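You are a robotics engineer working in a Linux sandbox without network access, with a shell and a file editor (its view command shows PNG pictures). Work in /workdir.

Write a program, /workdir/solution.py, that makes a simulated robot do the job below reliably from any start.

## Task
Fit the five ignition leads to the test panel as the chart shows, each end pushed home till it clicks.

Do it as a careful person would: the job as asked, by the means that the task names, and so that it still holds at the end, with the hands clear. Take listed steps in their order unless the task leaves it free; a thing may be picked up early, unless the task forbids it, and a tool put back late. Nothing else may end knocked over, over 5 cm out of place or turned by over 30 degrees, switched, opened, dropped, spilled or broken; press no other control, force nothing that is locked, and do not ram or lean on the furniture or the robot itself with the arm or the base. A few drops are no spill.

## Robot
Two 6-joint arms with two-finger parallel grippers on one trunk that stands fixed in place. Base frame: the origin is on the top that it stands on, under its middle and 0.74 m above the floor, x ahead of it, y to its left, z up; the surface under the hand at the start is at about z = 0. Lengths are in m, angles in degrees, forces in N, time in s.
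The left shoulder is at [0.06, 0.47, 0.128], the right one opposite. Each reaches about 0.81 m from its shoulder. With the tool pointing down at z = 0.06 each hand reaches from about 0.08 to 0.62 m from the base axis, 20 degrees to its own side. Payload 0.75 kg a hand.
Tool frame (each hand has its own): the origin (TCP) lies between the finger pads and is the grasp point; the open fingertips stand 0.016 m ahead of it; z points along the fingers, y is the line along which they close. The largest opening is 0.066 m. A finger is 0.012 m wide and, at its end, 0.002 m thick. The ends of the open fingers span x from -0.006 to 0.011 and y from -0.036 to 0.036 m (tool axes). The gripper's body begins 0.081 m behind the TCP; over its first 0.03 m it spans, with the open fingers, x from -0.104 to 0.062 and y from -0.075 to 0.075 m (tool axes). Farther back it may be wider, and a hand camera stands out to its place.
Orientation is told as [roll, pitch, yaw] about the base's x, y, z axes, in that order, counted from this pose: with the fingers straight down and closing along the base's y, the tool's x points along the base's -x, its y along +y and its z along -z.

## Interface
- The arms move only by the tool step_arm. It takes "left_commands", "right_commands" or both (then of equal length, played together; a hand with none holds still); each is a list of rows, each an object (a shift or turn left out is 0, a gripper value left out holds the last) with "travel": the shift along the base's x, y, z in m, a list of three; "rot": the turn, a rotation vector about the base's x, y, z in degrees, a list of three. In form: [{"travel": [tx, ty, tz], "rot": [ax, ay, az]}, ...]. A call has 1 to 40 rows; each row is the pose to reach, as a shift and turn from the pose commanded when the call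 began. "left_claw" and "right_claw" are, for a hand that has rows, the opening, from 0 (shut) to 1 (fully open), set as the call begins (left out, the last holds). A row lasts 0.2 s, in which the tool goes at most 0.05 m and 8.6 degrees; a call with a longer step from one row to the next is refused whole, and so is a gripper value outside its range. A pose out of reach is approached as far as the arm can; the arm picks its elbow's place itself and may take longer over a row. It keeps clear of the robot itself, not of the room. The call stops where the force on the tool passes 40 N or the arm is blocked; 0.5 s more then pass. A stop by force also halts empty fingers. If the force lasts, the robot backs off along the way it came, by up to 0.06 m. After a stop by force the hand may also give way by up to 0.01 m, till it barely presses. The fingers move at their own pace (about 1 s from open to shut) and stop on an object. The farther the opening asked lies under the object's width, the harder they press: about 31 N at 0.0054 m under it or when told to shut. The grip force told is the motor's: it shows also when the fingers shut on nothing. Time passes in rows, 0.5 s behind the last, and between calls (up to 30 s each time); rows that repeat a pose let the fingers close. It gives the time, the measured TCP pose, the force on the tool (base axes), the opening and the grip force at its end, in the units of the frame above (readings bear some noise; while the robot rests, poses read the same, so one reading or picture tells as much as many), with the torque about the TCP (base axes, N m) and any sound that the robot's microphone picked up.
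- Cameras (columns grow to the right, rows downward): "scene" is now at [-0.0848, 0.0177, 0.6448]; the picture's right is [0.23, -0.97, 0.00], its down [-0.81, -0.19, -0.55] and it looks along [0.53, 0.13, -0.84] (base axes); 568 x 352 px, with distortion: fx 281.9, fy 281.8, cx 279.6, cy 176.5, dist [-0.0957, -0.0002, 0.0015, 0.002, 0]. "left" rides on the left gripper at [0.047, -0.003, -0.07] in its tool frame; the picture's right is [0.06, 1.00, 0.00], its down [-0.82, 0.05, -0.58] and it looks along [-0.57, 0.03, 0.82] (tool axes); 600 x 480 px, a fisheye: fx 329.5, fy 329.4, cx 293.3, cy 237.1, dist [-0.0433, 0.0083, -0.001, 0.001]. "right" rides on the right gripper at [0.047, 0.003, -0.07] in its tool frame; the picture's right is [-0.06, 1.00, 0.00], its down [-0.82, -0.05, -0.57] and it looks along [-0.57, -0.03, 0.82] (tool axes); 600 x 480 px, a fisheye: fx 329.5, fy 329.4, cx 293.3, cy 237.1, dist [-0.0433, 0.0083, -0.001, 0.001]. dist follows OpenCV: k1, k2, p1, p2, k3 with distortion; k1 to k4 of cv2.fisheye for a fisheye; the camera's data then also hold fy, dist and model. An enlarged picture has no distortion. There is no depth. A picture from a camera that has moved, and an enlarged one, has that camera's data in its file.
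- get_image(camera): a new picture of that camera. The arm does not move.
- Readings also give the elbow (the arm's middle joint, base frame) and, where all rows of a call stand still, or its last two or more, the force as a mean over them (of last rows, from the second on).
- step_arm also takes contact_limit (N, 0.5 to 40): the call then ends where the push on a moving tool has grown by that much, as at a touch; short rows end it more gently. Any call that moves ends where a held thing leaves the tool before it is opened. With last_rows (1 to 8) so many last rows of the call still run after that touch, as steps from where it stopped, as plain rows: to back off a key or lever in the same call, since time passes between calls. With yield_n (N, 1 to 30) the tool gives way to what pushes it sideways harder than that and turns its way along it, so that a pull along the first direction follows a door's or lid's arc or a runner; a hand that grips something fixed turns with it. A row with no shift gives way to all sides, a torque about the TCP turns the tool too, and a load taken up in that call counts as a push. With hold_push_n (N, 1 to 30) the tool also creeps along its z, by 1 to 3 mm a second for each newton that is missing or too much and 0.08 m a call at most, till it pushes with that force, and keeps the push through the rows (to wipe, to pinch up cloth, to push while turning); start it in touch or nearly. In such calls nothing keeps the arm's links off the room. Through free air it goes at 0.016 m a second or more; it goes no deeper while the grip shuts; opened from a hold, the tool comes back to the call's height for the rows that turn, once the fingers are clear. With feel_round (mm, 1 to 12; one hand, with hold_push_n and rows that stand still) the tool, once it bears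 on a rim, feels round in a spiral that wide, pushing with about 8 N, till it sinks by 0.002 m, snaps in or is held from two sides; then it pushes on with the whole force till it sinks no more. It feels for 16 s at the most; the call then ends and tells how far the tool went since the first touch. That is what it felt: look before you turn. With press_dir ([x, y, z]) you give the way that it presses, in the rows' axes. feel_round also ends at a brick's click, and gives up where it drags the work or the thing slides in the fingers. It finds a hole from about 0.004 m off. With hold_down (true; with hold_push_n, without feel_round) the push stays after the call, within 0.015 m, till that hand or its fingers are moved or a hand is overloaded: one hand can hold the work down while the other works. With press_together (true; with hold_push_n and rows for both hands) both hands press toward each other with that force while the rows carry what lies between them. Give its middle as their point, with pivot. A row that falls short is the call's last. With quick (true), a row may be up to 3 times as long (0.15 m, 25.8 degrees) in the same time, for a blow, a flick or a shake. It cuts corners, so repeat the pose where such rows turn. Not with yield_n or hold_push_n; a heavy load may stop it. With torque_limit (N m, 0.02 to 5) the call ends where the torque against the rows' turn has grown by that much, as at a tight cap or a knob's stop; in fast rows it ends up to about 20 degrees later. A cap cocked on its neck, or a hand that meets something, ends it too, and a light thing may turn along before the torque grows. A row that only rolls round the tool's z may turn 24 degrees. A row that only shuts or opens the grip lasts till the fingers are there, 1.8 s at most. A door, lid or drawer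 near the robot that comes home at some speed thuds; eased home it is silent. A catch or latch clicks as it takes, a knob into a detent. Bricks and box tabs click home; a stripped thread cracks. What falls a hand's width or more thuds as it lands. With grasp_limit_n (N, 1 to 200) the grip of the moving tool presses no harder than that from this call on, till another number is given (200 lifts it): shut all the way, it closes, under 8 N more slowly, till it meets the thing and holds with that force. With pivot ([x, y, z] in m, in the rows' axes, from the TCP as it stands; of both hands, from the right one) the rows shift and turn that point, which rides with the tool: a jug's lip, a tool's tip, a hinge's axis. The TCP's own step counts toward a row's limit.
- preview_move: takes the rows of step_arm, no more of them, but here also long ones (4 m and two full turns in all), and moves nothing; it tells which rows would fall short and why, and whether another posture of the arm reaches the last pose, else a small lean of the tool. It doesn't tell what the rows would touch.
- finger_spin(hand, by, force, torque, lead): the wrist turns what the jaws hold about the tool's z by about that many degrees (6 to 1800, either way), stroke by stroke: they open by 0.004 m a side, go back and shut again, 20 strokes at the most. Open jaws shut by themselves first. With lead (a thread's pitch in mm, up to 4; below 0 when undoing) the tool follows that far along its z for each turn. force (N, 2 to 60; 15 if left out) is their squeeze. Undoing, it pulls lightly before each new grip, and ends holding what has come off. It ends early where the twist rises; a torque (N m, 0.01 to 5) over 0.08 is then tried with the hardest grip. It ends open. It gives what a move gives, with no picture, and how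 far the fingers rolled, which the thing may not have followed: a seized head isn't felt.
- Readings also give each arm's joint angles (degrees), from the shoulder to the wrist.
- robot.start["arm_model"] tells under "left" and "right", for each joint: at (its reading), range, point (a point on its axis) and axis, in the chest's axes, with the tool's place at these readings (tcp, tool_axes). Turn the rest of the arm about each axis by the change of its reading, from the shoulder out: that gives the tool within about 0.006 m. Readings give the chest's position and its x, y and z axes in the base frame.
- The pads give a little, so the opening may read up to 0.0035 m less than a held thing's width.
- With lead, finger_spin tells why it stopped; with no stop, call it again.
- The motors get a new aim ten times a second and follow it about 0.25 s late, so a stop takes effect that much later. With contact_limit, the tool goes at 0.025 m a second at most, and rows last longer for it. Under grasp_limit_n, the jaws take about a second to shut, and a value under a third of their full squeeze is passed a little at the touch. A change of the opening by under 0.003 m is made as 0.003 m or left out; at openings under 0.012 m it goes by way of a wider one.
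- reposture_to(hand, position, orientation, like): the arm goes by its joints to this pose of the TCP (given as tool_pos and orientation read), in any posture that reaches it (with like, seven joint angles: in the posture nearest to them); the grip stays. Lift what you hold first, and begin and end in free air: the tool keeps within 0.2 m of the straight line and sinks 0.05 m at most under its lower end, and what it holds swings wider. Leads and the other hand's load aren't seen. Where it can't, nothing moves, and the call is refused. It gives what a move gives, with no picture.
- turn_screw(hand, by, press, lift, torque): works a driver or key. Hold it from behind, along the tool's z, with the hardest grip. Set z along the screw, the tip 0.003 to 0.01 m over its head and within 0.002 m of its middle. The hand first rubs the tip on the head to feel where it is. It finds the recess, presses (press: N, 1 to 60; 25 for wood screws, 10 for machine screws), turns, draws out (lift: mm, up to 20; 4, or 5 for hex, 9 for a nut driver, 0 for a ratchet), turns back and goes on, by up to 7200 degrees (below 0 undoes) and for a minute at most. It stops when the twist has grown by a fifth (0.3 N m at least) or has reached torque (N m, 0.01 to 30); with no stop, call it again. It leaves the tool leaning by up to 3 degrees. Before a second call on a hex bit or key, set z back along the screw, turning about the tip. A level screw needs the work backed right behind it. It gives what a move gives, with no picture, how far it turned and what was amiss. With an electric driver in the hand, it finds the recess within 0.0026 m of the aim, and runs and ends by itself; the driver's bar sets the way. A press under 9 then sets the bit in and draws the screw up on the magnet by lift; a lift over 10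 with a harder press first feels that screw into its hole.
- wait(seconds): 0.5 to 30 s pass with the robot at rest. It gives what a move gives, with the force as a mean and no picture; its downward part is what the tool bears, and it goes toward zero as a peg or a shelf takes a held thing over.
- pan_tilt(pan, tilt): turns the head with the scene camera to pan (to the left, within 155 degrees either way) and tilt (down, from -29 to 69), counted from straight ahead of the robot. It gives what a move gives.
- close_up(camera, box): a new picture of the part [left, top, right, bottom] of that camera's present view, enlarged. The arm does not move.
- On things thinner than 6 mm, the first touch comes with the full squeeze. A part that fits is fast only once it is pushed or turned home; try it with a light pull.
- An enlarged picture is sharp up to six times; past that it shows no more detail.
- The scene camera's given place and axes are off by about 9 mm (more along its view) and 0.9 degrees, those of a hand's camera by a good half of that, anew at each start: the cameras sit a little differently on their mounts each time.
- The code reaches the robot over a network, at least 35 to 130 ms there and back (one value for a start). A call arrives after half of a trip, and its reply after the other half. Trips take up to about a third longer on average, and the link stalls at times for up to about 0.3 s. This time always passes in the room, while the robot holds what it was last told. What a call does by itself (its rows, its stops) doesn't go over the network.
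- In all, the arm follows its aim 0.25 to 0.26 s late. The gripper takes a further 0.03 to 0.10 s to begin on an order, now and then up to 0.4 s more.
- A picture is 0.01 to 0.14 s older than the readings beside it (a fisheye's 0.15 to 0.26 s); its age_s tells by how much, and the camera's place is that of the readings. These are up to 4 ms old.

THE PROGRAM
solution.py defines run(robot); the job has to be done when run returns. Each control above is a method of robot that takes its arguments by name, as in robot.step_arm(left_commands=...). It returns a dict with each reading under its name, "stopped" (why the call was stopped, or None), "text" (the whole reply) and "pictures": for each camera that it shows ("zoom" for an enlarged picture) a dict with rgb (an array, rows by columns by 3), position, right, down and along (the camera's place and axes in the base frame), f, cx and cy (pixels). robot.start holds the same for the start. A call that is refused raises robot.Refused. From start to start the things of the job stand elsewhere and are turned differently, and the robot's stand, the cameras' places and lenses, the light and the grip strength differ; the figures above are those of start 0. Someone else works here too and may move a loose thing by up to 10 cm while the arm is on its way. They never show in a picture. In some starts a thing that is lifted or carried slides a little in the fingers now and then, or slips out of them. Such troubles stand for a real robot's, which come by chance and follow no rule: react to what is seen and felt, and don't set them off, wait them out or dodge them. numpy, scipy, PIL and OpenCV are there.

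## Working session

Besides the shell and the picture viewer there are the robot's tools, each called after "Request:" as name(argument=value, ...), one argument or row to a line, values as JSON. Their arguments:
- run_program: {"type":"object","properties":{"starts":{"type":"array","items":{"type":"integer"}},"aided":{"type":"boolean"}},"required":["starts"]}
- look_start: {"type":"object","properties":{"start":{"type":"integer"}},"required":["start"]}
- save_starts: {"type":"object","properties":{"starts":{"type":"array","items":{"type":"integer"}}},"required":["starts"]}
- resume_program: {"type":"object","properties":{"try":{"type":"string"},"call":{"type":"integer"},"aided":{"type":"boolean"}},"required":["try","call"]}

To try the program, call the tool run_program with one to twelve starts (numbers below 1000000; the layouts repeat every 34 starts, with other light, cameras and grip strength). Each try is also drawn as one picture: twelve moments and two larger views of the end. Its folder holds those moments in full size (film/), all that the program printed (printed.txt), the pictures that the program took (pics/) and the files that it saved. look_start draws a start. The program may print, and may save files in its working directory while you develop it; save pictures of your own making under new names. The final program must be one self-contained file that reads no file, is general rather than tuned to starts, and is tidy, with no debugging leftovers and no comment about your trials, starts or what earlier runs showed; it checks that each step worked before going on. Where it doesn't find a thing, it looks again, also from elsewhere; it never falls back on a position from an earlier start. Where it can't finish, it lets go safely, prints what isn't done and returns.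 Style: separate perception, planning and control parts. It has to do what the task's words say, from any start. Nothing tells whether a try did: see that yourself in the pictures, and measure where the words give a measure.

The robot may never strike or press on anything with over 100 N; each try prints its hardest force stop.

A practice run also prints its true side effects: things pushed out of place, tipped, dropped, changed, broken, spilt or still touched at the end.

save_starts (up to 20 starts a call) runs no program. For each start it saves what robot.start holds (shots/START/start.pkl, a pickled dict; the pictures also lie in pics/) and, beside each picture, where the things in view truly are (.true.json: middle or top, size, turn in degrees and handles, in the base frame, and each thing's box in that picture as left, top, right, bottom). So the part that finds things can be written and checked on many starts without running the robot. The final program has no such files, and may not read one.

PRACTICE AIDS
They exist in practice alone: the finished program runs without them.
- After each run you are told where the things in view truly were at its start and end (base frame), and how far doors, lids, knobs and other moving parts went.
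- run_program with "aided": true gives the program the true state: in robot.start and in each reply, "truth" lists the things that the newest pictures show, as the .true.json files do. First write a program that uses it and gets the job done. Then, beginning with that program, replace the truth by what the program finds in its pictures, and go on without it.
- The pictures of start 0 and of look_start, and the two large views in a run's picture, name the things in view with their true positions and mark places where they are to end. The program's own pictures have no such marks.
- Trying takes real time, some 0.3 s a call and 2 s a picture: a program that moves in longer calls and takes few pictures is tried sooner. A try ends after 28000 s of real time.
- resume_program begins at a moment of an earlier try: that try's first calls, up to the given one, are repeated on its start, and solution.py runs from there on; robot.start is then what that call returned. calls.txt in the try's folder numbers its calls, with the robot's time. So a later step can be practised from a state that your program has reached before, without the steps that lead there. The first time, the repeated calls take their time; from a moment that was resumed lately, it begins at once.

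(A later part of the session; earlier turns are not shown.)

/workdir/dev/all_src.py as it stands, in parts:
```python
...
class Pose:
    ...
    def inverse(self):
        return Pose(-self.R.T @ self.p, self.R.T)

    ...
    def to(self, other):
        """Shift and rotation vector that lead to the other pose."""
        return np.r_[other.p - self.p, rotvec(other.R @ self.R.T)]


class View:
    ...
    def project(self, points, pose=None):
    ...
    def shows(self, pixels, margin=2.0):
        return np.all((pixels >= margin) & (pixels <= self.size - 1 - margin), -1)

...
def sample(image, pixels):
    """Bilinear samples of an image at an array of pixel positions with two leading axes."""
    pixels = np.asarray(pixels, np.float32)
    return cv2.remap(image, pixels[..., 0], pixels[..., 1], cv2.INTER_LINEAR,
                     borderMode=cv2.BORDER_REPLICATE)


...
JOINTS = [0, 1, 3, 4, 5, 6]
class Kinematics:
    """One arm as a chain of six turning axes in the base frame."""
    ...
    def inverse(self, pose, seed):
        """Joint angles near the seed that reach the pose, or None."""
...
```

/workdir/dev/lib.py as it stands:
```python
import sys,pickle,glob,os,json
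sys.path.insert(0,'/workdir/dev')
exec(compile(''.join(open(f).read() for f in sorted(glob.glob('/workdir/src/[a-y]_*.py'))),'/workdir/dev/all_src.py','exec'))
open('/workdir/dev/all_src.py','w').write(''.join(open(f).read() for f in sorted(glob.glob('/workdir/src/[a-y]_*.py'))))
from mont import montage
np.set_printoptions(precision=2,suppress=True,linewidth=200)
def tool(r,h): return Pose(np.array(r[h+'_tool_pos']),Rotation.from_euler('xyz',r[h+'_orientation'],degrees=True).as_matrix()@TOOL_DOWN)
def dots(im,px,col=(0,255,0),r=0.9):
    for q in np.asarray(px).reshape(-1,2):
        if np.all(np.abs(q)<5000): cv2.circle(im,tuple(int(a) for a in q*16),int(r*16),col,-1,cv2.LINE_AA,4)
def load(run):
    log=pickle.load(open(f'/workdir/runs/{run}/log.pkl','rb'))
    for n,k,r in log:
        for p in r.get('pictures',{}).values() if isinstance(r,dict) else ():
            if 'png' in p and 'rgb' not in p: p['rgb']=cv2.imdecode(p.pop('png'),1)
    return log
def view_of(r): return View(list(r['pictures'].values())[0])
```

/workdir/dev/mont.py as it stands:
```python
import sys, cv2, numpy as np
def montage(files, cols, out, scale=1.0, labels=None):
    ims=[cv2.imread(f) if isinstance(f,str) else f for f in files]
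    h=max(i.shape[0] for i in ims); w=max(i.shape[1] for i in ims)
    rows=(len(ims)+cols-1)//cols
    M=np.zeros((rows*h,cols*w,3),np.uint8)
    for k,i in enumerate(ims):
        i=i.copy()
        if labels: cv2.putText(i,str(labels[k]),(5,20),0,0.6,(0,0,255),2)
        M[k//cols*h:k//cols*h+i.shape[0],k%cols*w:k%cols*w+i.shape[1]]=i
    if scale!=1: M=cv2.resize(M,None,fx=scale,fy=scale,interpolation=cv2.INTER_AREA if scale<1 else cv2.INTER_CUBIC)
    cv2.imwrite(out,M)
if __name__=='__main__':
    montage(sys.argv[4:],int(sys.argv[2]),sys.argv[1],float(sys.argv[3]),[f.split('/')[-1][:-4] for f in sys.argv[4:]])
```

```bash
cd /workdir && cat > dev/k6.py <<'E'
import sys; sys.path.insert(0,'/workdir/dev')
from lib import *
for st in (12,27):
    rec=pickle.load(open(f'runs/009_start{st}/rec.pkl','rb')); S=load(f'009_start{st}')[0][2]
    for h in('left','right'):
        K=Kinematics(S,h); rows=[]
        for tag,d in rec:
            c,m,j,F=d[h]; j=np.radians(j)[JOINTS]; q=K.inverse(Pose(*m),j); u=K.inverse(Pose(*c),j)
            rows.append((tag,np.degrees(u),np.degrees(q),Pose(*c).to(Pose(*m))[:3]*1000,np.degrees(j)))
        if st==12 and h=='left':
            for k,(tag,u,q,e,j) in enumerate(rows):
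                if k and (k<45 or tag.startswith('d')): print(tag,'du',u-rows[k-1][1],'dq',q-rows[k-1][2],'lag',u-q,'e',e.round(1))
        U=np.array([r[1] for r in rows]);Q=np.array([r[2] for r in rows]); n=sum(not r[0].startswith('d') for r in rows)
        for j in range(6):
            f=lambda x:np.clip(Q[:n-1,j],U[1:n,j]-x[0]-x[1],U[1:n,j]-x[0]+x[1])-Q[1:n,j]
            s=least_squares(f,[0,0.3]); print(st,h,j,'sag,band',s.x,'rms',np.std(s.fun).round(3))
        for t in('dith8_1','dith14_1','dith8_2'): e=np.array([r[3] for r in rows if r[0]==t]); print(t,e.mean(0),e.std(0))
E
python dev/k6.py
```

```text
ramp du [ 0.3  0.3 -0.3  0.3  0.3  0.3] dq [ 0.4   0.01 -0.06 -0.11  0.11  0.49] lag [ 0.15 -1.2  -0.19 -0.08 -0.05  0.35] e [  0.9   0.2 -10.2]
ramp du [ 0.3  0.3 -0.3  0.3  0.3  0.3] dq [ 0.34 -0.02  0.06  0.22  0.34  0.37] lag [ 0.11 -0.88 -0.55  0.01 -0.08  0.28] e [ -0.1   1.9 -10.1]
ramp du [ 0.3  0.3 -0.3  0.3  0.3  0.3] dq [ 0.19 -0.04  0.03  0.53  0.04  0.17] lag [ 0.22 -0.53 -0.89 -0.22  0.17  0.4 ] e [-0.6  2.8 -9.5]
ramp du [ 0.3  0.3 -0.3  0.3  0.3  0.3] dq [ 0.42  0.07 -0.37 -0.05  0.63  0.82] lag [ 0.1  -0.31 -0.82  0.12 -0.16 -0.11] e [-0.8  3.7 -7.4]
ramp du [ 0.3  0.3 -0.3  0.3  0.3  0.3] dq [ 0.43  0.28 -0.13  0.15  0.09  0.41] lag [-0.03 -0.29 -0.98  0.28  0.05 -0.23] e [-1.3  3.3 -8. ]
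ramp du [ 0.3  0.3 -0.3  0.3  0.3  0.3] dq [ 0.21 -0.01 -0.03  0.23 -0.01  0.11] lag [ 0.06  0.02 -1.25  0.35  0.36 -0.03] e [-0.9  4.1 -7. ]
ramp du [-0.3 -0.3  0.3 -0.3 -0.3 -0.3] dq [-0.12  0.    0.01  0.11  0.02 -0.05] lag [-0.12 -0.28 -0.96 -0.06  0.05 -0.28] e [-2.7  2.4 -8.1]
ramp du [-0.3 -0.3  0.3 -0.3 -0.3 -0.3] dq [-0.39  0.08 -0.17 -0.24 -0.2  -0.43] lag [-0.03 -0.65 -0.5  -0.12 -0.05 -0.15] e [-1.2  1.  -8.1]
ramp du [-0.3 -0.3  0.3 -0.3 -0.3 -0.3] dq [-0.35 -0.06  0.14 -0.08 -0.21 -0.47] lag [ 0.02 -0.89 -0.33 -0.34 -0.14  0.02] e [-1.1  0.4 -9.1]
ramp du [-0.3 -0.3  0.3 -0.3 -0.3 -0.3] dq [-0.15  0.02  0.09 -0.32 -0.23  0.09] lag [-0.13 -1.21 -0.12 -0.32 -0.21 -0.37] e [ -1.4  -1.1 -10.3]
ramp du [-0.3 -0.3  0.3 -0.3 -0.3 -0.3] dq [-0.25 -0.02  0.15 -0.38 -0.07 -0.62] lag [-0.18 -1.49  0.03 -0.25 -0.44 -0.05] e [ -1.3  -1.4 -11.6]
ramp du [-0.3 -0.3  0.3 -0.3 -0.3 -0.3] dq [-0.24 -0.34  0.25 -0.57 -0.32 -0.25] lag [-0.24 -1.45  0.07  0.02 -0.42 -0.09] e [ -0.8  -1.5 -10.7]
ramp du [-0.3 -0.3  0.3 -0.3 -0.3 -0.3] dq [-0.49 -0.13  0.12  0.01 -0.18 -0.2 ] lag [-0.05 -1.62  0.25 -0.29 -0.54 -0.2 ] e [ -0.1  -1.5 -11.2]
ramp du [-0.3 -0.3  0.3 -0.3 -0.3 -0.3] dq [-0.23 -0.38  0.47 -0.37 -0.39 -0.44] lag [-0.12 -1.54  0.08 -0.22 -0.45 -0.05] e [ -0.6  -1.3 -11.5]
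ramp du [-0.3 -0.3  0.3 -0.3 -0.3 -0.3] dq [-0.24 -0.48  0.35 -0.23 -0.24 -0.3 ] lag [-0.17 -1.36  0.04 -0.29 -0.51 -0.06] e [ -1.4  -1.2 -10.6]
ramp du [-0.3 -0.3  0.3 -0.3 -0.3 -0.3] dq [-0.36 -0.44  0.56 -0.13 -0.48 -0.36] lag [-0.12 -1.22 -0.23 -0.47 -0.34 -0.  ] e [ -1.9  -0.7 -11.3]
ramp du [-0.3 -0.3  0.3 -0.3 -0.3 -0.3] dq [-0.19 -0.26  0.4  -0.76 -0.56  0.04] lag [-0.22 -1.26 -0.33 -0.   -0.08 -0.34] e [ -1.2  -1.1 -11.5]
ramp du [-0.3 -0.3  0.3 -0.3 -0.3 -0.3] dq [-0.33 -0.26  0.2  -0.1  -0.16 -0.12] lag [-0.19 -1.31 -0.23 -0.2  -0.22 -0.53] e [ -1.4  -1.2 -11.5]
ramp du [ 0.3  0.3 -0.3  0.3  0.3  0.3] dq [ 0.01 -0.01  0.   -0.01  0.07 -0.08] lag [ 0.1  -1.   -0.53  0.11  0.01 -0.15] e [  0.4   1.3 -10.6]
ramp du [ 0.3  0.3 -0.3  0.3  0.3  0.3] dq [ 0.41  0.01 -0.    0.28  0.52  0.3 ] lag [-0.01 -0.71 -0.83  0.13 -0.2  -0.15] e [ -1.3   2.8 -10.6]
ramp du [ 0.3  0.3 -0.3  0.3  0.3  0.3] dq [-0.01 -0.04 -0.25  0.73  0.06 -0.02] lag [ 0.3  -0.36 -0.88 -0.3   0.04  0.17] e [-0.7  3.5 -8.5]
ramp du [ 0.3  0.3 -0.3  0.3  0.3  0.3] dq [ 0.54  0.19 -0.29 -0.02  0.44  0.5 ] lag [ 0.06 -0.25 -0.89  0.02 -0.1  -0.03] e [-1.5  3.4 -7.6]
ramp du [ 0.3  0.3 -0.3  0.3  0.3  0.3] dq [ 0.29  0.19 -0.18  0.25  0.11  0.18] lag [ 0.07 -0.14 -1.01  0.07  0.09  0.09] e [-1.4  3.4 -7.3]
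ramp du [ 0.3  0.3 -0.3  0.3  0.3  0.3] dq [ 0.27  0.29 -0.27  0.11  0.14  0.23] lag [ 0.1  -0.14 -1.04  0.26  0.25  0.16] e [-0.6  3.5 -7.1]
rand du [ 0.12 -0.14  0.64  0.11 -0.53  0.36] dq [ 0.08  0.01  0.01  0.35 -0.1   0.13] lag [ 0.15 -0.29 -0.4   0.02 -0.19  0.39] e [-0.   2.4 -4.9]
hold du [0. 0. 0. 0. 0. 0.] dq [ 0.01  0.02 -0.02 -0.    0.01  0.01] lag [ 0.14 -0.31 -0.39  0.02 -0.19  0.38] e [-0.   2.3 -4.9]
rand du [-0.26 -1.2  -0.93 -0.58 -0.16  0.31] dq [ 0.06 -0.32 -0.28 -0.38 -0.32  0.69] lag [-0.18 -1.19 -1.04 -0.18 -0.04 -0.  ] e [ -2.8   1.1 -15.7]
rand du [-1.08 -0.98 -0.6   0.47 -1.31 -0.51] dq [-1.11 -0.7  -0.94  0.21 -0.75 -0.33] lag [-0.14 -1.47 -0.7   0.08 -0.59 -0.19] e [ -1.5   1.5 -16.3]
rand du [0.81 0.32 0.72 0.4  0.83 0.03] dq [ 0.74 -0.01  0.31  0.28  0.16  0.26] lag [-0.07 -1.14 -0.29  0.21  0.08 -0.41] e [  0.5  -0.7 -10. ]
rand du [ 0.11  1.59 -1.88  0.47  0.99  0.99] dq [ 0.04  0.65 -1.2   0.37  1.2   0.75] lag [ 0.   -0.2  -0.97  0.31 -0.13 -0.17] e [-1.2  3.7 -7.7]
rand du [-0.3   2.5   2.59  0.69 -3.25 -0.27] dq [-0.18  2.5   1.4   0.83 -3.07 -0.48] lag [-0.12 -0.2   0.23  0.17 -0.31  0.04] e [-0.1 -0.4 -0.3]
rand du [ 0.25  2.38  0.12 -1.42  0.46 -1.91] dq [-0.07  2.44  0.11 -0.91  0.27 -1.77] lag [ 0.19 -0.26  0.24 -0.33 -0.13 -0.1 ] e [ 0.8 -0.2 -0.9]
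rand du [ 1.68 -1.77 -0.94  0.21  1.92  0.46] dq [ 1.81 -0.41 -0.04 -0.1   1.91  0.29] lag [ 0.06 -1.63 -0.65 -0.03 -0.12  0.08] e [ -0.6   1.9 -16.4]
rand du [ 0.91 -2.73 -0.99  0.83 -3.06  0.74] dq [ 0.83 -2.6  -0.92  0.77 -2.83  0.59] lag [ 0.13 -1.76 -0.72  0.03 -0.35  0.23] e [  0.3   2.2 -18.7]
rand du [-0.46  0.26  0.73 -0.12  1.48 -0.04] dq [-0.09  0.01 -0.02 -0.12  1.02  0.52] lag [-0.23 -1.5   0.03  0.03  0.11 -0.33] e [ -0.2  -3.  -11.1]
rand du [-1.58  0.2   0.52  1.    0.77  0.99] dq [-1.79 -0.04  0.51  1.34  0.71  0.23] lag [-0.02 -1.26  0.04 -0.3   0.18  0.43] e [ 0.2 -2.4 -9.2]
hold du [ 0. -0.  0. -0. -0.  0.] dq [-0.   -0.03  0.17 -0.07  0.01  0.45] lag [-0.01 -1.23 -0.13 -0.23  0.17 -0.02] e [ -0.   -1.6 -10. ]
rand du [ 0.05 -0.03 -0.1  -1.19  0.52 -0.59] dq [-0.01  0.05 -0.07 -0.99  0.95 -0.33] lag [ 0.05 -1.31 -0.17 -0.43 -0.27 -0.27] e [ -0.7  -0.2 -11.6]
rand du [ 0.01 -0.15 -0.32 -0.98  0.55 -0.26] dq [ 0.05 -0.02  0.05 -1.12  0.26 -0.17] lag [ 0.01 -1.44 -0.54 -0.28  0.02 -0.36] e [ -0.9   0.1 -14.5]
rand du [0.84 0.99 0.19 0.95 0.6  0.52] dq [ 0.86 -0.03  0.04  0.68  0.43  0.21] lag [-0.01 -0.43 -0.39 -0.02  0.19 -0.05] e [-0.5  0.4 -5.5]
rand du [ 0.59 -0.66 -0.58  0.53 -0.66  1.84] dq [ 0.44  0.03 -0.08  0.46 -0.09  1.82] lag [ 0.14 -1.12 -0.9   0.04 -0.38 -0.04] e [ -0.7   3.9 -14.5]
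rand du [ 1.13 -1.45 -0.33 -0.88  0.84 -1.46] dq [ 1.04 -1.14 -0.36 -0.52  0.25 -1.43] lag [ 0.23 -1.44 -0.88 -0.32  0.21 -0.07] e [  0.1   1.2 -16.4]
rand du [-0.99  0.68  0.39  0.55 -0.24 -0.19] dq [-0.7  -0.06  0.06  0.24  0.1  -0.26] lag [-0.06 -0.7  -0.55 -0.01 -0.13  0.  ] e [-1.2  1.2 -8.9]
rand du [-3.58 -0.91  1.25 -1.06  2.11  1.2 ] dq [-3.45 -0.08  0.59 -1.17  1.83  1.4 ] lag [-0.19 -1.54  0.12  0.1   0.16 -0.2 ] e [  0.7  -3.2 -10.1]
dith8_1 du [-1.3   1.36  0.32 -0.45  2.08 -0.74] dq [-1.35  1.55  0.14 -0.32  2.27 -0.67] lag [-0.01 -0.71 -0.36 -0.34 -0.16 -0.01] e [-1.4  0.4 -8. ]
dith8_1 du [-0.34  1.29  0.78  0.02 -1.16  0.44] dq [-0.21  1.22  0.61 -0.22 -1.    0.76] lag [-0.13 -0.64 -0.19 -0.1  -0.32 -0.33] e [-1.5  0.3 -6.4]
dith8_1 du [ 0.57 -1.52 -0.42  0.16  1.22 -0.13] dq [ 0.43 -1.28 -0.04  0.14  1.16 -0.33] lag [ 0.   -0.88 -0.57 -0.07 -0.25 -0.13] e [ -1.1   1.7 -10.4]
dith8_1 du [-0.56 -0.34  0.49 -0.24 -0.86 -0.25] dq [-0.43 -0.36  0.5  -0.42 -0.97 -0.17] lag [-0.13 -0.86 -0.58  0.1  -0.15 -0.21] e [ -1.3   1.  -10.1]
dith8_1 du [ 0.69  0.71 -0.09  0.15  0.96 -0.31] dq [ 0.63  0.64 -0.41  0.14  1.12 -0.42] lag [-0.07 -0.78 -0.27  0.11 -0.3  -0.1 ] e [-0.6  0.9 -7.6]
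dith14_1 du [ 0.13 -0.39 -0.46  0.2  -0.59  0.1 ] dq [ 0.19 -0.43 -0.18  0.25 -0.77  0.37] lag [-0.13 -0.74 -0.55  0.06 -0.13 -0.37] e [-1.4  1.  -9.1]
dith14_1 du [-0.65 -0.    0.4  -0.18 -0.47 -0.36] dq [-0.8   0.03  0.45  0.1  -0.46 -0.72] lag [ 0.02 -0.78 -0.6  -0.22 -0.13 -0.01] e [-1.4  1.5 -9.9]
dith14_1 du [ 0.12  1.01 -0.22  0.4  -0.15  0.54] dq [ 0.26  0.93 -0.43  0.24  0.11  0.63] lag [-0.12 -0.7  -0.39 -0.06 -0.4  -0.09] e [-1.8  1.3 -8.2]
dith14_1 du [-1.35 -0.98  0.13  0.39  1.58  0.26] dq [-1.38 -0.79  0.07  0.42  1.6   0.28] lag [-0.09 -0.89 -0.33 -0.09 -0.42 -0.1 ] e [-1.4  1.  -9.1]
dith14_1 du [ 1.05  0.9  -0.95 -0.76 -0.29  0.13] dq [ 0.93  0.69 -0.8  -0.57 -0.62 -0.04] lag [ 0.04 -0.68 -0.48 -0.28 -0.09  0.07] e [-1.2  1.  -8.4]
dith8_2 du [-0.11 -0.15  0.41 -0.3  -0.92 -1.33] dq [ 0.06 -0.11  0.38 -0.63 -0.73 -1.15] lag [-0.13 -0.71 -0.45  0.05 -0.29 -0.1 ] e [-1.5  1.1 -8.4]
dith8_2 du [0.96 0.12 0.79 0.11 0.68 0.8 ] dq [0.75 0.07 0.92 0.14 0.48 0.75] lag [ 0.08 -0.66 -0.58  0.02 -0.09 -0.05] e [-0.5  2.1 -8.5]
dith8_2 du [-1.06  0.29 -0.56  0.76 -0.88  0.51] dq [-1.07  0.41 -0.5   1.18 -0.73  0.07] lag [ 0.09 -0.78 -0.64 -0.4  -0.24  0.39] e [ -1.8   2.1 -10.4]
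dith8_2 du [ 0.52 -0.51  0.05 -0.4  -0.07 -0.67] dq [ 0.42 -0.47 -0.26 -0.63 -0.28 -0.59] lag [ 0.18 -0.82 -0.32 -0.18 -0.04  0.31] e [ 0.4  1.  -8.3]
dith8_2 du [ 0.09  0.22 -0.38 -1.11  0.04  1.31] dq [ 0.31  0.05 -0.27 -1.15  0.23  1.75] lag [-0.03 -0.65 -0.43 -0.14 -0.23 -0.12] e [-1.3  1.2 -7.9]
12 left 0 sag,band [0.02 0.13] rms 0.104
12 left 1 sag,band [-0.83  0.63] rms 0.099
12 left 2 sag,band [-0.37  0.48] rms 0.157
12 left 3 sag,band [-0.11  0.15] rms 0.162
12 left 4 sag,band [-0.16  0.18] rms 0.159
12 left 5 sag,band [0.03 0.12] rms 0.22
dith8_1 [-1.17  0.89 -8.5 ] [0.33 0.5  1.54]
dith14_1 [-1.43  1.14 -8.94] [0.19 0.2  0.62]
dith8_2 [-0.94  1.5  -8.73] [0.79 0.48 0.88]
12 right 0 sag,band [0.02 0.11] rms 0.094
12 right 1 sag,band [-0.79  0.59] rms 0.117
12 right 2 sag,band [-0.51  0.47] rms 0.126
12 right 3 sag,band [-0.15  0.16] rms 0.144
12 right 4 sag,band [-0.09  0.16] rms 0.18
12 right 5 sag,band [-0.01  0.14] rms 0.186
dith8_1 [-1.82 -1.99 -8.6 ] [0.1  0.34 1.35]
dith14_1 [-1.11 -1.02 -9.22] [0.36 0.8  1.5 ]
dith8_2 [-1.14 -1.12 -7.99] [0.48 0.17 0.78]
27 left 0 sag,band [0.02 0.15] rms 0.132
27 left 1 sag,band [-0.76  0.6 ] rms 0.126
27 left 2 sag,band [-0.47  0.36] rms 0.18
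27 left 3 sag,band [-0.12  0.18] rms 0.187
27 left 4 sag,band [-0.1   0.24] rms 0.19
27 left 5 sag,band [0.06 0.13] rms 0.249
dith8_1 [-0.61  1.19 -8.34] [0.64 0.76 1.16]
dith14_1 [-0.99  1.1  -8.84] [0.51 0.83 1.18]
dith8_2 [-0.7   1.36 -9.05] [0.23 1.04 0.9 ]
27 right 0 sag,band [-0.04  0.17] rms 0.14
27 right 1 sag,band [-0.74  0.63] rms 0.107
27 right 2 sag,band [-0.52  0.52] rms 0.186
27 right 3 sag,band [-0.08  0.16] rms 0.18
27 right 4 sag,band [-0.14  0.25] rms 0.212
27 right 5 sag,band [-0.    0.15] rms 0.239
dith8_1 [-0.16 -0.72 -8.02] [0.72 0.41 1.24]
dith14_1 [-1.04 -0.8  -9.07] [0.31 0.89 0.23]
dith8_2 [-0.96 -1.21 -8.09] [0.41 0.53 0.84]
```

```bash
cd /workdir && python - <<'E'
import sys; sys.path.insert(0,'/workdir/dev')
from lib import *
ims=[pickle.load(open(f'shots/{st}/start.pkl','rb'))['pictures']['scene']['rgb'][:,:,::-1] for st in range(34)]
montage(ims,6,'view/m1.png',0.58,list(range(34)))
E
```

```text
(no output)
```

View /workdir/view/m1.png

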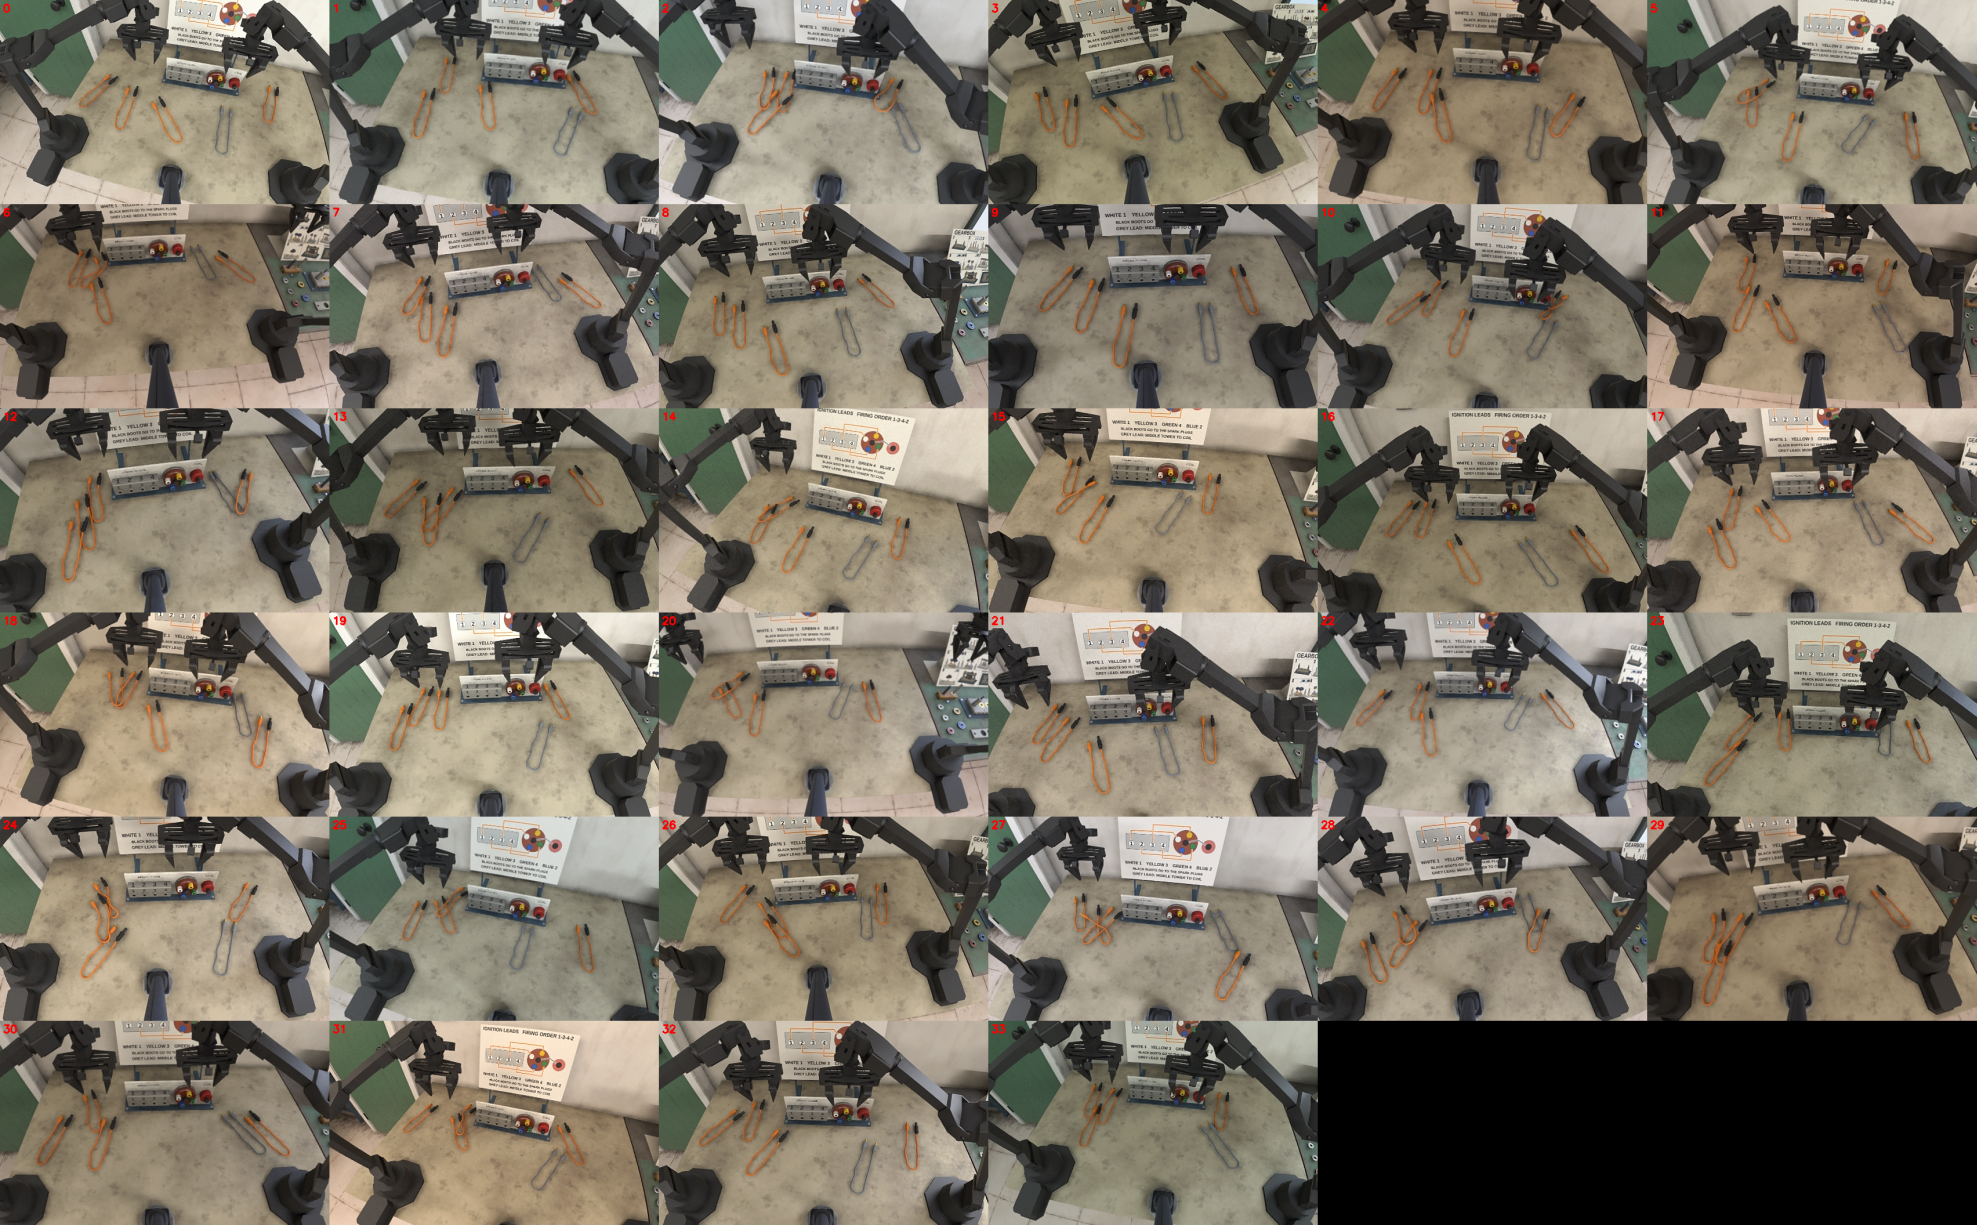

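```bash
cd /workdir && cat > dev/o1.py <<'E'
import sys; sys.path.insert(0,'/workdir/dev')
from lib import *
ims=[]; 
def ortho(v,x0,x1,y0,y1,cell,z=0.008):
    y,x=np.meshgrid(np.arange(y1,y0,-cell),np.arange(x1,x0,-cell)); px=v.project(np.stack([x,y,0*x+z],-1))
    return sample(v.rgb.astype(np.float32),px),v.shows(px)
for st in (27,29,15):
    log=load(f'008_start{st}'); L,R=view_of(log[5][2]),view_of(log[6][2])
    a,ma=ortho(L,0.05,0.62,-0.55,0.6,0.001); b,mb=ortho(R,0.05,0.62,-0.55,0.6,0.001)
    im=np.where(ma[...,None],a,b); med=np.median(im.reshape(-1,3),0); l=np.log((im+4)/(med+4))
    ims.append(np.clip(im/med*150,0,255).astype(np.uint8)[:,:,::-1])
    f=np.stack([(l[...,2]-l[...,1]*0.5-l[...,0]*0.5)*3,-l.mean(2)*0.6,(l[...,0]-l[...,2])*0.6],-1)
    ims.append(np.clip(f*255,0,255).astype(np.uint8))
montage(ims,2,'view/m1.png',0.85)
ims=[]
for st in (2,12,15,26,27,29):
    log=load(f'008_start{st}')
    ims+=[view_of(r).rgb[:,:,::-1] for n,k,r in log if n=='close_up' and k['box'][0]==160][-4:]
montage(ims,6,'view/m2.png',0.53)
E
python dev/o1.py
```

```text
(no output)
```

View /workdir/view/m1.png

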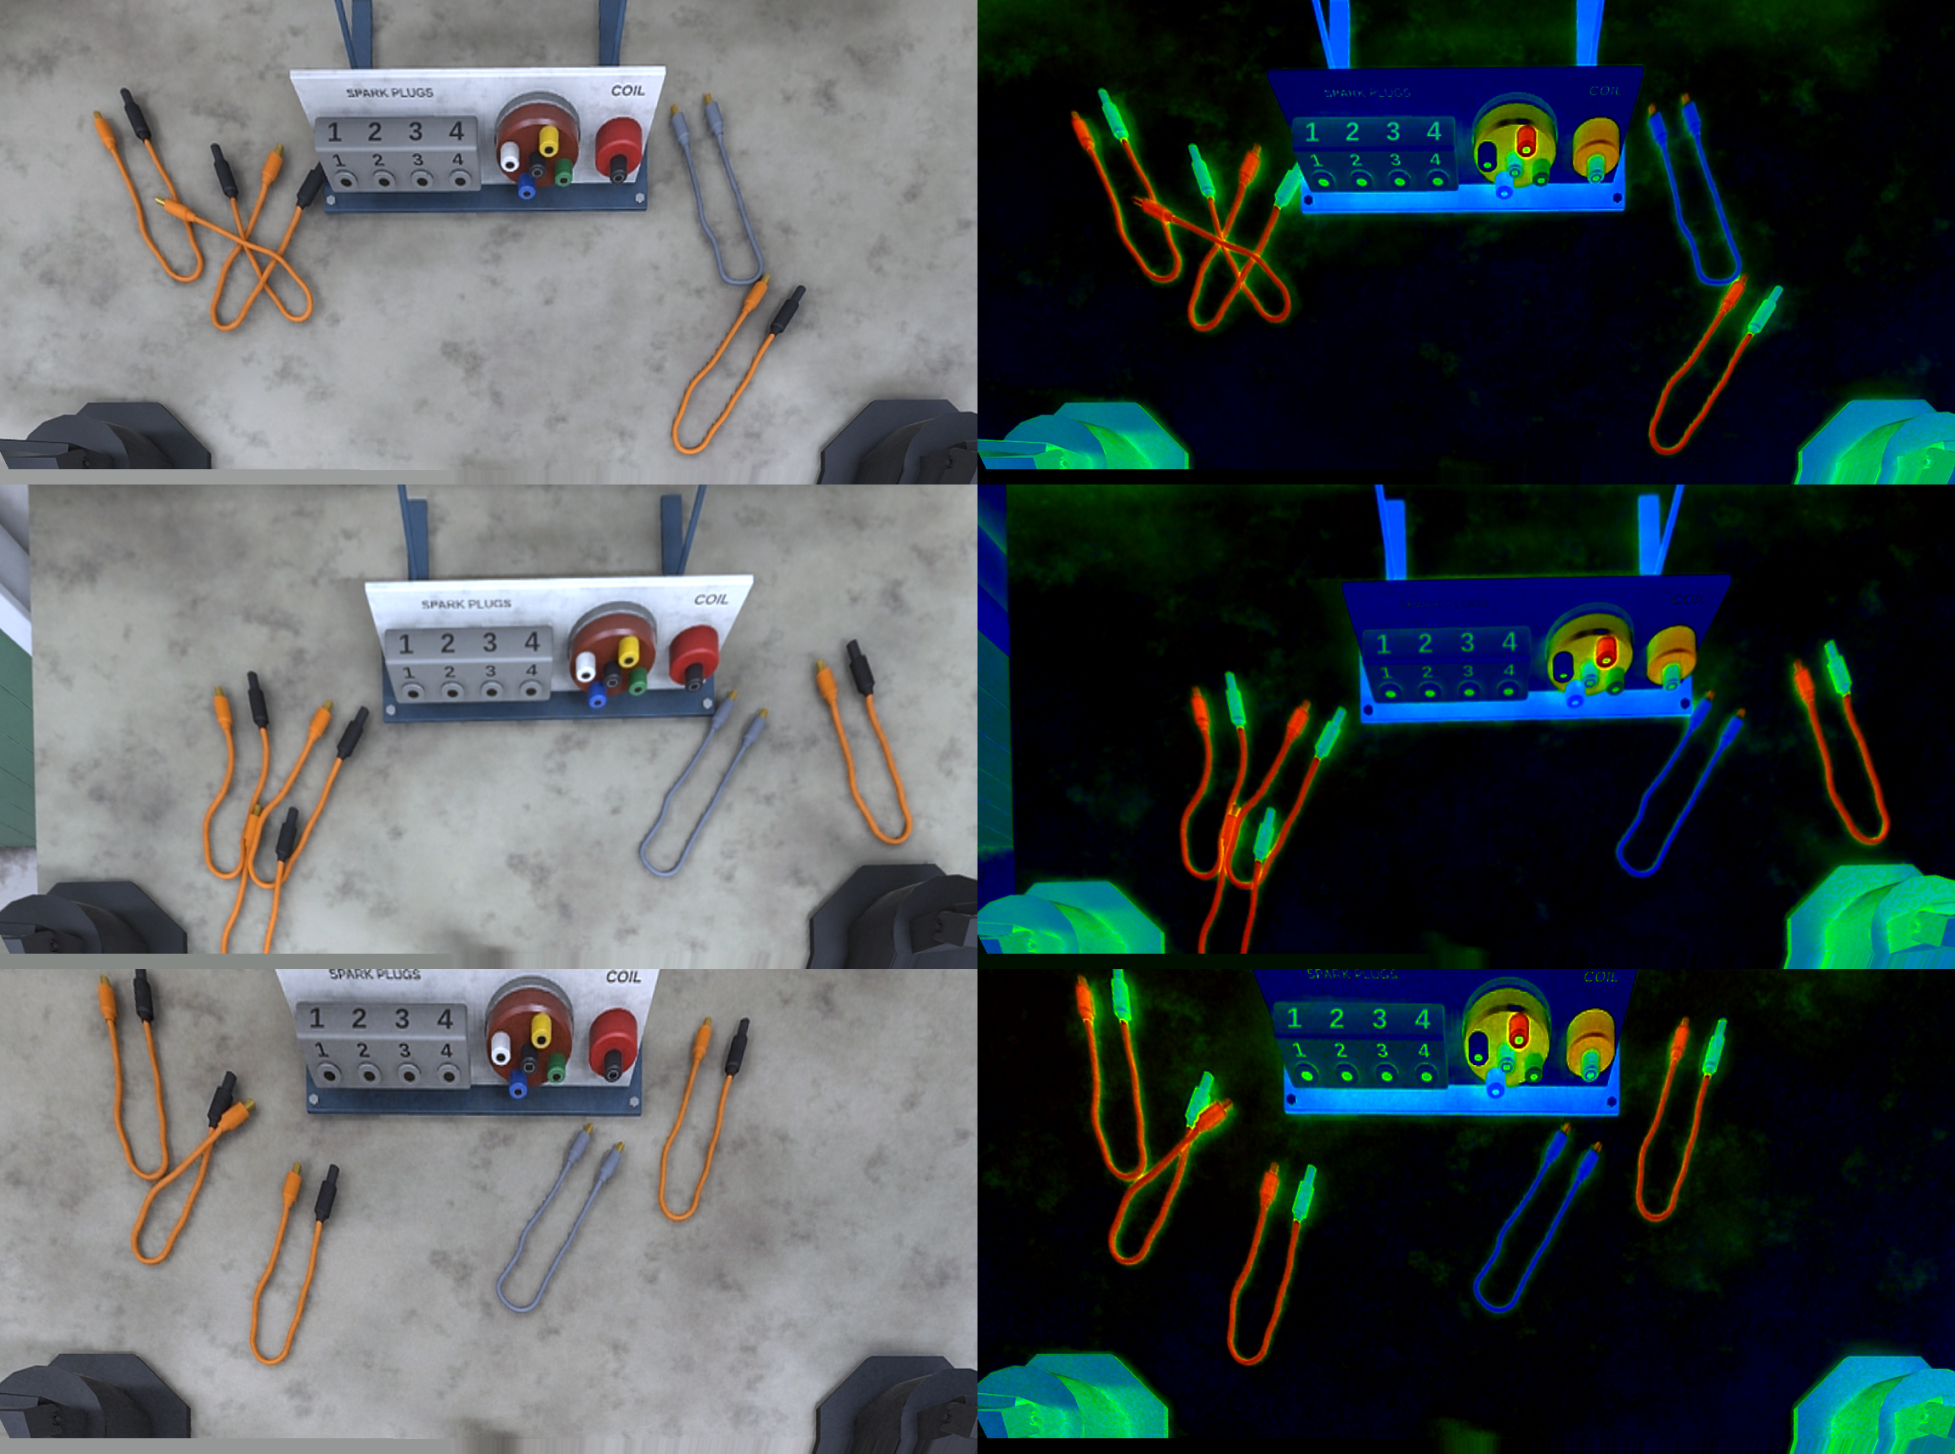

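View /workdir/view/m2.png

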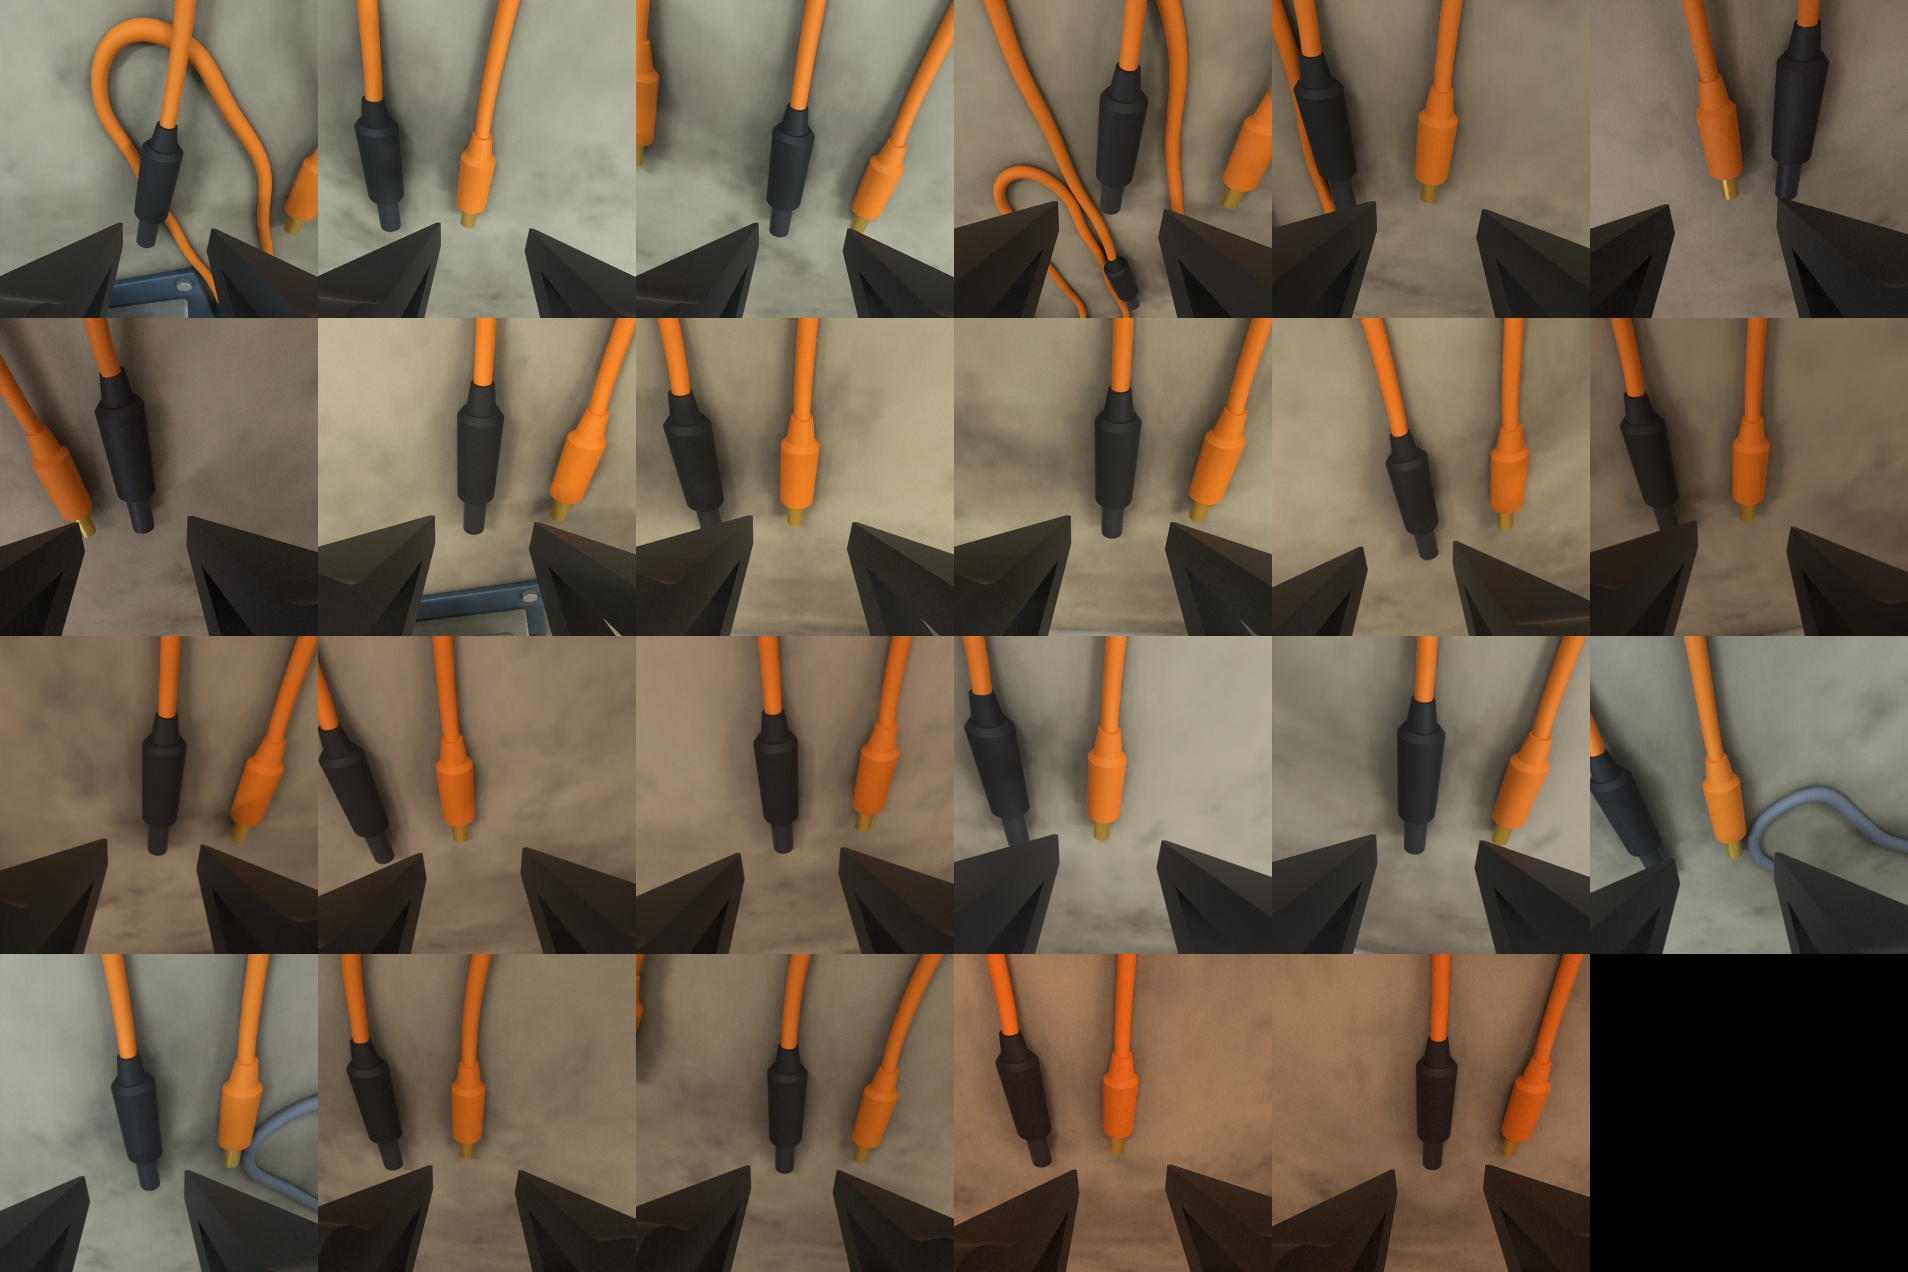

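```bash
cd /workdir && ls runs/006_start0/pics | head -50; cat dev/e3.py | head -45; cat dev/lv.py
```

```text
000_left.json
000_left.png
000_right.json
000_right.png
000_scene.json
000_scene.png
007_left.json
007_left.png
008_zoom.json
008_zoom.png
010_zoom.json
010_zoom.png
013_zoom.json
013_zoom.png
015_zoom.json
015_zoom.png
016_scene.json
016_scene.png
018_scene.json
018_scene.png
020_scene.json
020_scene.png
021_zoom.json
021_zoom.png
023_scene.json
023_scene.png
029_scene.json
029_scene.png
030_left.json
030_left.png
031_zoom.json
031_zoom.png
032_zoom.json
032_zoom.png
037_scene.json
037_scene.png
041_left.json
041_left.png
042_zoom.json
042_zoom.png
045_zoom.json
045_zoom.png
047_zoom.json
047_zoom.png
049_zoom.json
049_zoom.png
050_scene.json
050_scene.png
052_scene.json
052_scene.png
def tr(b,name,near):
    T=[t for t in b.truth if t['name']==name]
    return min(T,key=lambda t:np.linalg.norm(np.array(t['centre'])-near))
def show(b,h,tag):
    r=b.last; print(tag,r[h+'_tool_pos'],r[h+'_orientation'],'F',r[h+'_wrist_force'],'open',r[h+'_opening'],r[h+'_finger_force'],'cmd',b.cmd[h][0].round(4),[ (k,v) for k,v in r.items() if 'sound' in k or 'micro' in k])
def servo(b,h,p,R,n=2,**k):
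    for i in range(n):
        q,Q=b.pose(h)
        b.step(h,p-q,rv(R@Q.T),**k)
def run(robot):
    b=Bot(robot); b.truth=robot.start['truth']; T0=b.truth
    b.goto('right',[0.28,-0.42,0.25],toolR(0,0))
    b.call('pan_tilt',pan=15,tilt=52)
    h='left'
    for name,near,pit in(('orange tower plug',[0.358,0.281,0],25),('spark plug boot',[0.326,0.103,0],25)):
        b.truth=T0
        t=tr(b,name,near); c=np.array(t['centre']); yaw=t['yaw']+90
        R=toolR(yaw,pit); u=np.array([np.cos(np.radians(yaw)),np.sin(np.radians(yaw)),0])
        g=c-u*0.008; g[2]=0.019
        b.goto(h,g+[0,0,0.05],R,claw=0.55); servo(b,h,g+[0,0,0.03],R,2); show(b,h,'hover')
        b.call('get_image',camera=h); b.call('close_up',camera=h,box=[170,40,430,300])
        r=b.step(h,[0,0,-0.045],v=0.005,contact_limit=4); print(r['text'][:200]); show(b,h,'touch')
        b.cmd[h]=b.pose(h)
        b.call('close_up',camera=h,box=[170,80,430,340])
        r=b.step(h,[0,0,0],claw=0); show(b,h,'shut')
        b.call('close_up',camera=h,box=[170,80,430,340])
        r=b.step(h,[0,0,0.07],v=0.02); show(b,h,'lift')
        b.call('close_up',camera=h,box=[170,80,430,340]); print(tr(b,name,b.pose(h)[0]))
        b.call('get_image',camera='scene')
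        b.goto(h,[0.36,0.2,0.3],toolR(0,pit),v=0.02); b.call('get_image',camera='scene'); print(tr(b,name,b.pose(h)[0])); show(b,h,'up')
        b.goto(h,[0.36,0.2,0.46],toolR(0,pit+20),v=0.02); b.call('get_image',camera='scene'); print(tr(b,name,b.pose(h)[0])); show(b,h,'up')
        b.call('close_up',camera=h,box=[170,80,430,340]); 
        b.goto(h,[0.36,0.1,0.3],toolR(0,pit),v=0.02); b.call('get_image',camera='scene')
        tgt=np.array([0.4343,-0.0934,0.0898]) if name[0]=='o' else np.array([0.4371,0.045,0.0628])
        p=tgt+[-0.05,0,0.0115]
        b.goto(h,p-[0.03,0,0],toolR(0,pit),v=0.02); servo(b,h,p,toolR(0,pit),3); show(b,h,'front')
        b.call('get_image',camera='scene'); b.call('get_image',camera=h); b.call('close_up',camera=h,box=[170,80,430,340]); print(tr(b,name,b.pose(h)[0]))
        b.call('close_up',camera='scene',box=[270,110,410,200])
        b.goto(h,[0.25,0.0,0.03] if name[0]=='o' else [0.3,0.2,0.03],toolR(0,pit),v=0.02); b.step(h,[0,0,0],claw=0.55); b.step(h,[0,0,0.15])
        b.call('get_image',camera='scene')
        if name[0]=='o': T0=b.truth
    b.save()
import pickle,sys,cv2
sys.path.insert(0,'dev')
from mont import montage
# usage: lv.py run camera cols scale [from to]
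log=pickle.load(open(sys.argv[1]+'/log.pkl','rb'))
a,b=(int(sys.argv[5]),int(sys.argv[6])) if len(sys.argv)>5 else (0,9999)
ims=[];lab=[]
for i,(n,k,r) in enumerate(log):
    if a<=i<=b and n in('close_up','get_image') and (k['camera']=='scene')==(sys.argv[2]=='scene'):
        ims.append(list(r['pictures'].values())[0]['rgb'][:,:,::-1].copy()); lab.append(i)
montage(ims,int(sys.argv[3]),'view/%s.png'%sys.argv[2],float(sys.argv[4]),lab)
```

```bash
cd /workdir && P=runs/006_start0/pics; python dev/mont.py view/m1.png 4 0.75 $P/008_zoom.png $P/013_zoom.png $P/015_zoom.png $P/031_zoom.png $P/042_zoom.png $P/047_zoom.png $P/049_zoom.png $(ls $P/*_zoom.png | tail -2 | head -1); python dev/mont.py view/m2.png 3 1.1 $(ls $P/*_scene.png | tail -n +2)
```

```text
(no output)
```

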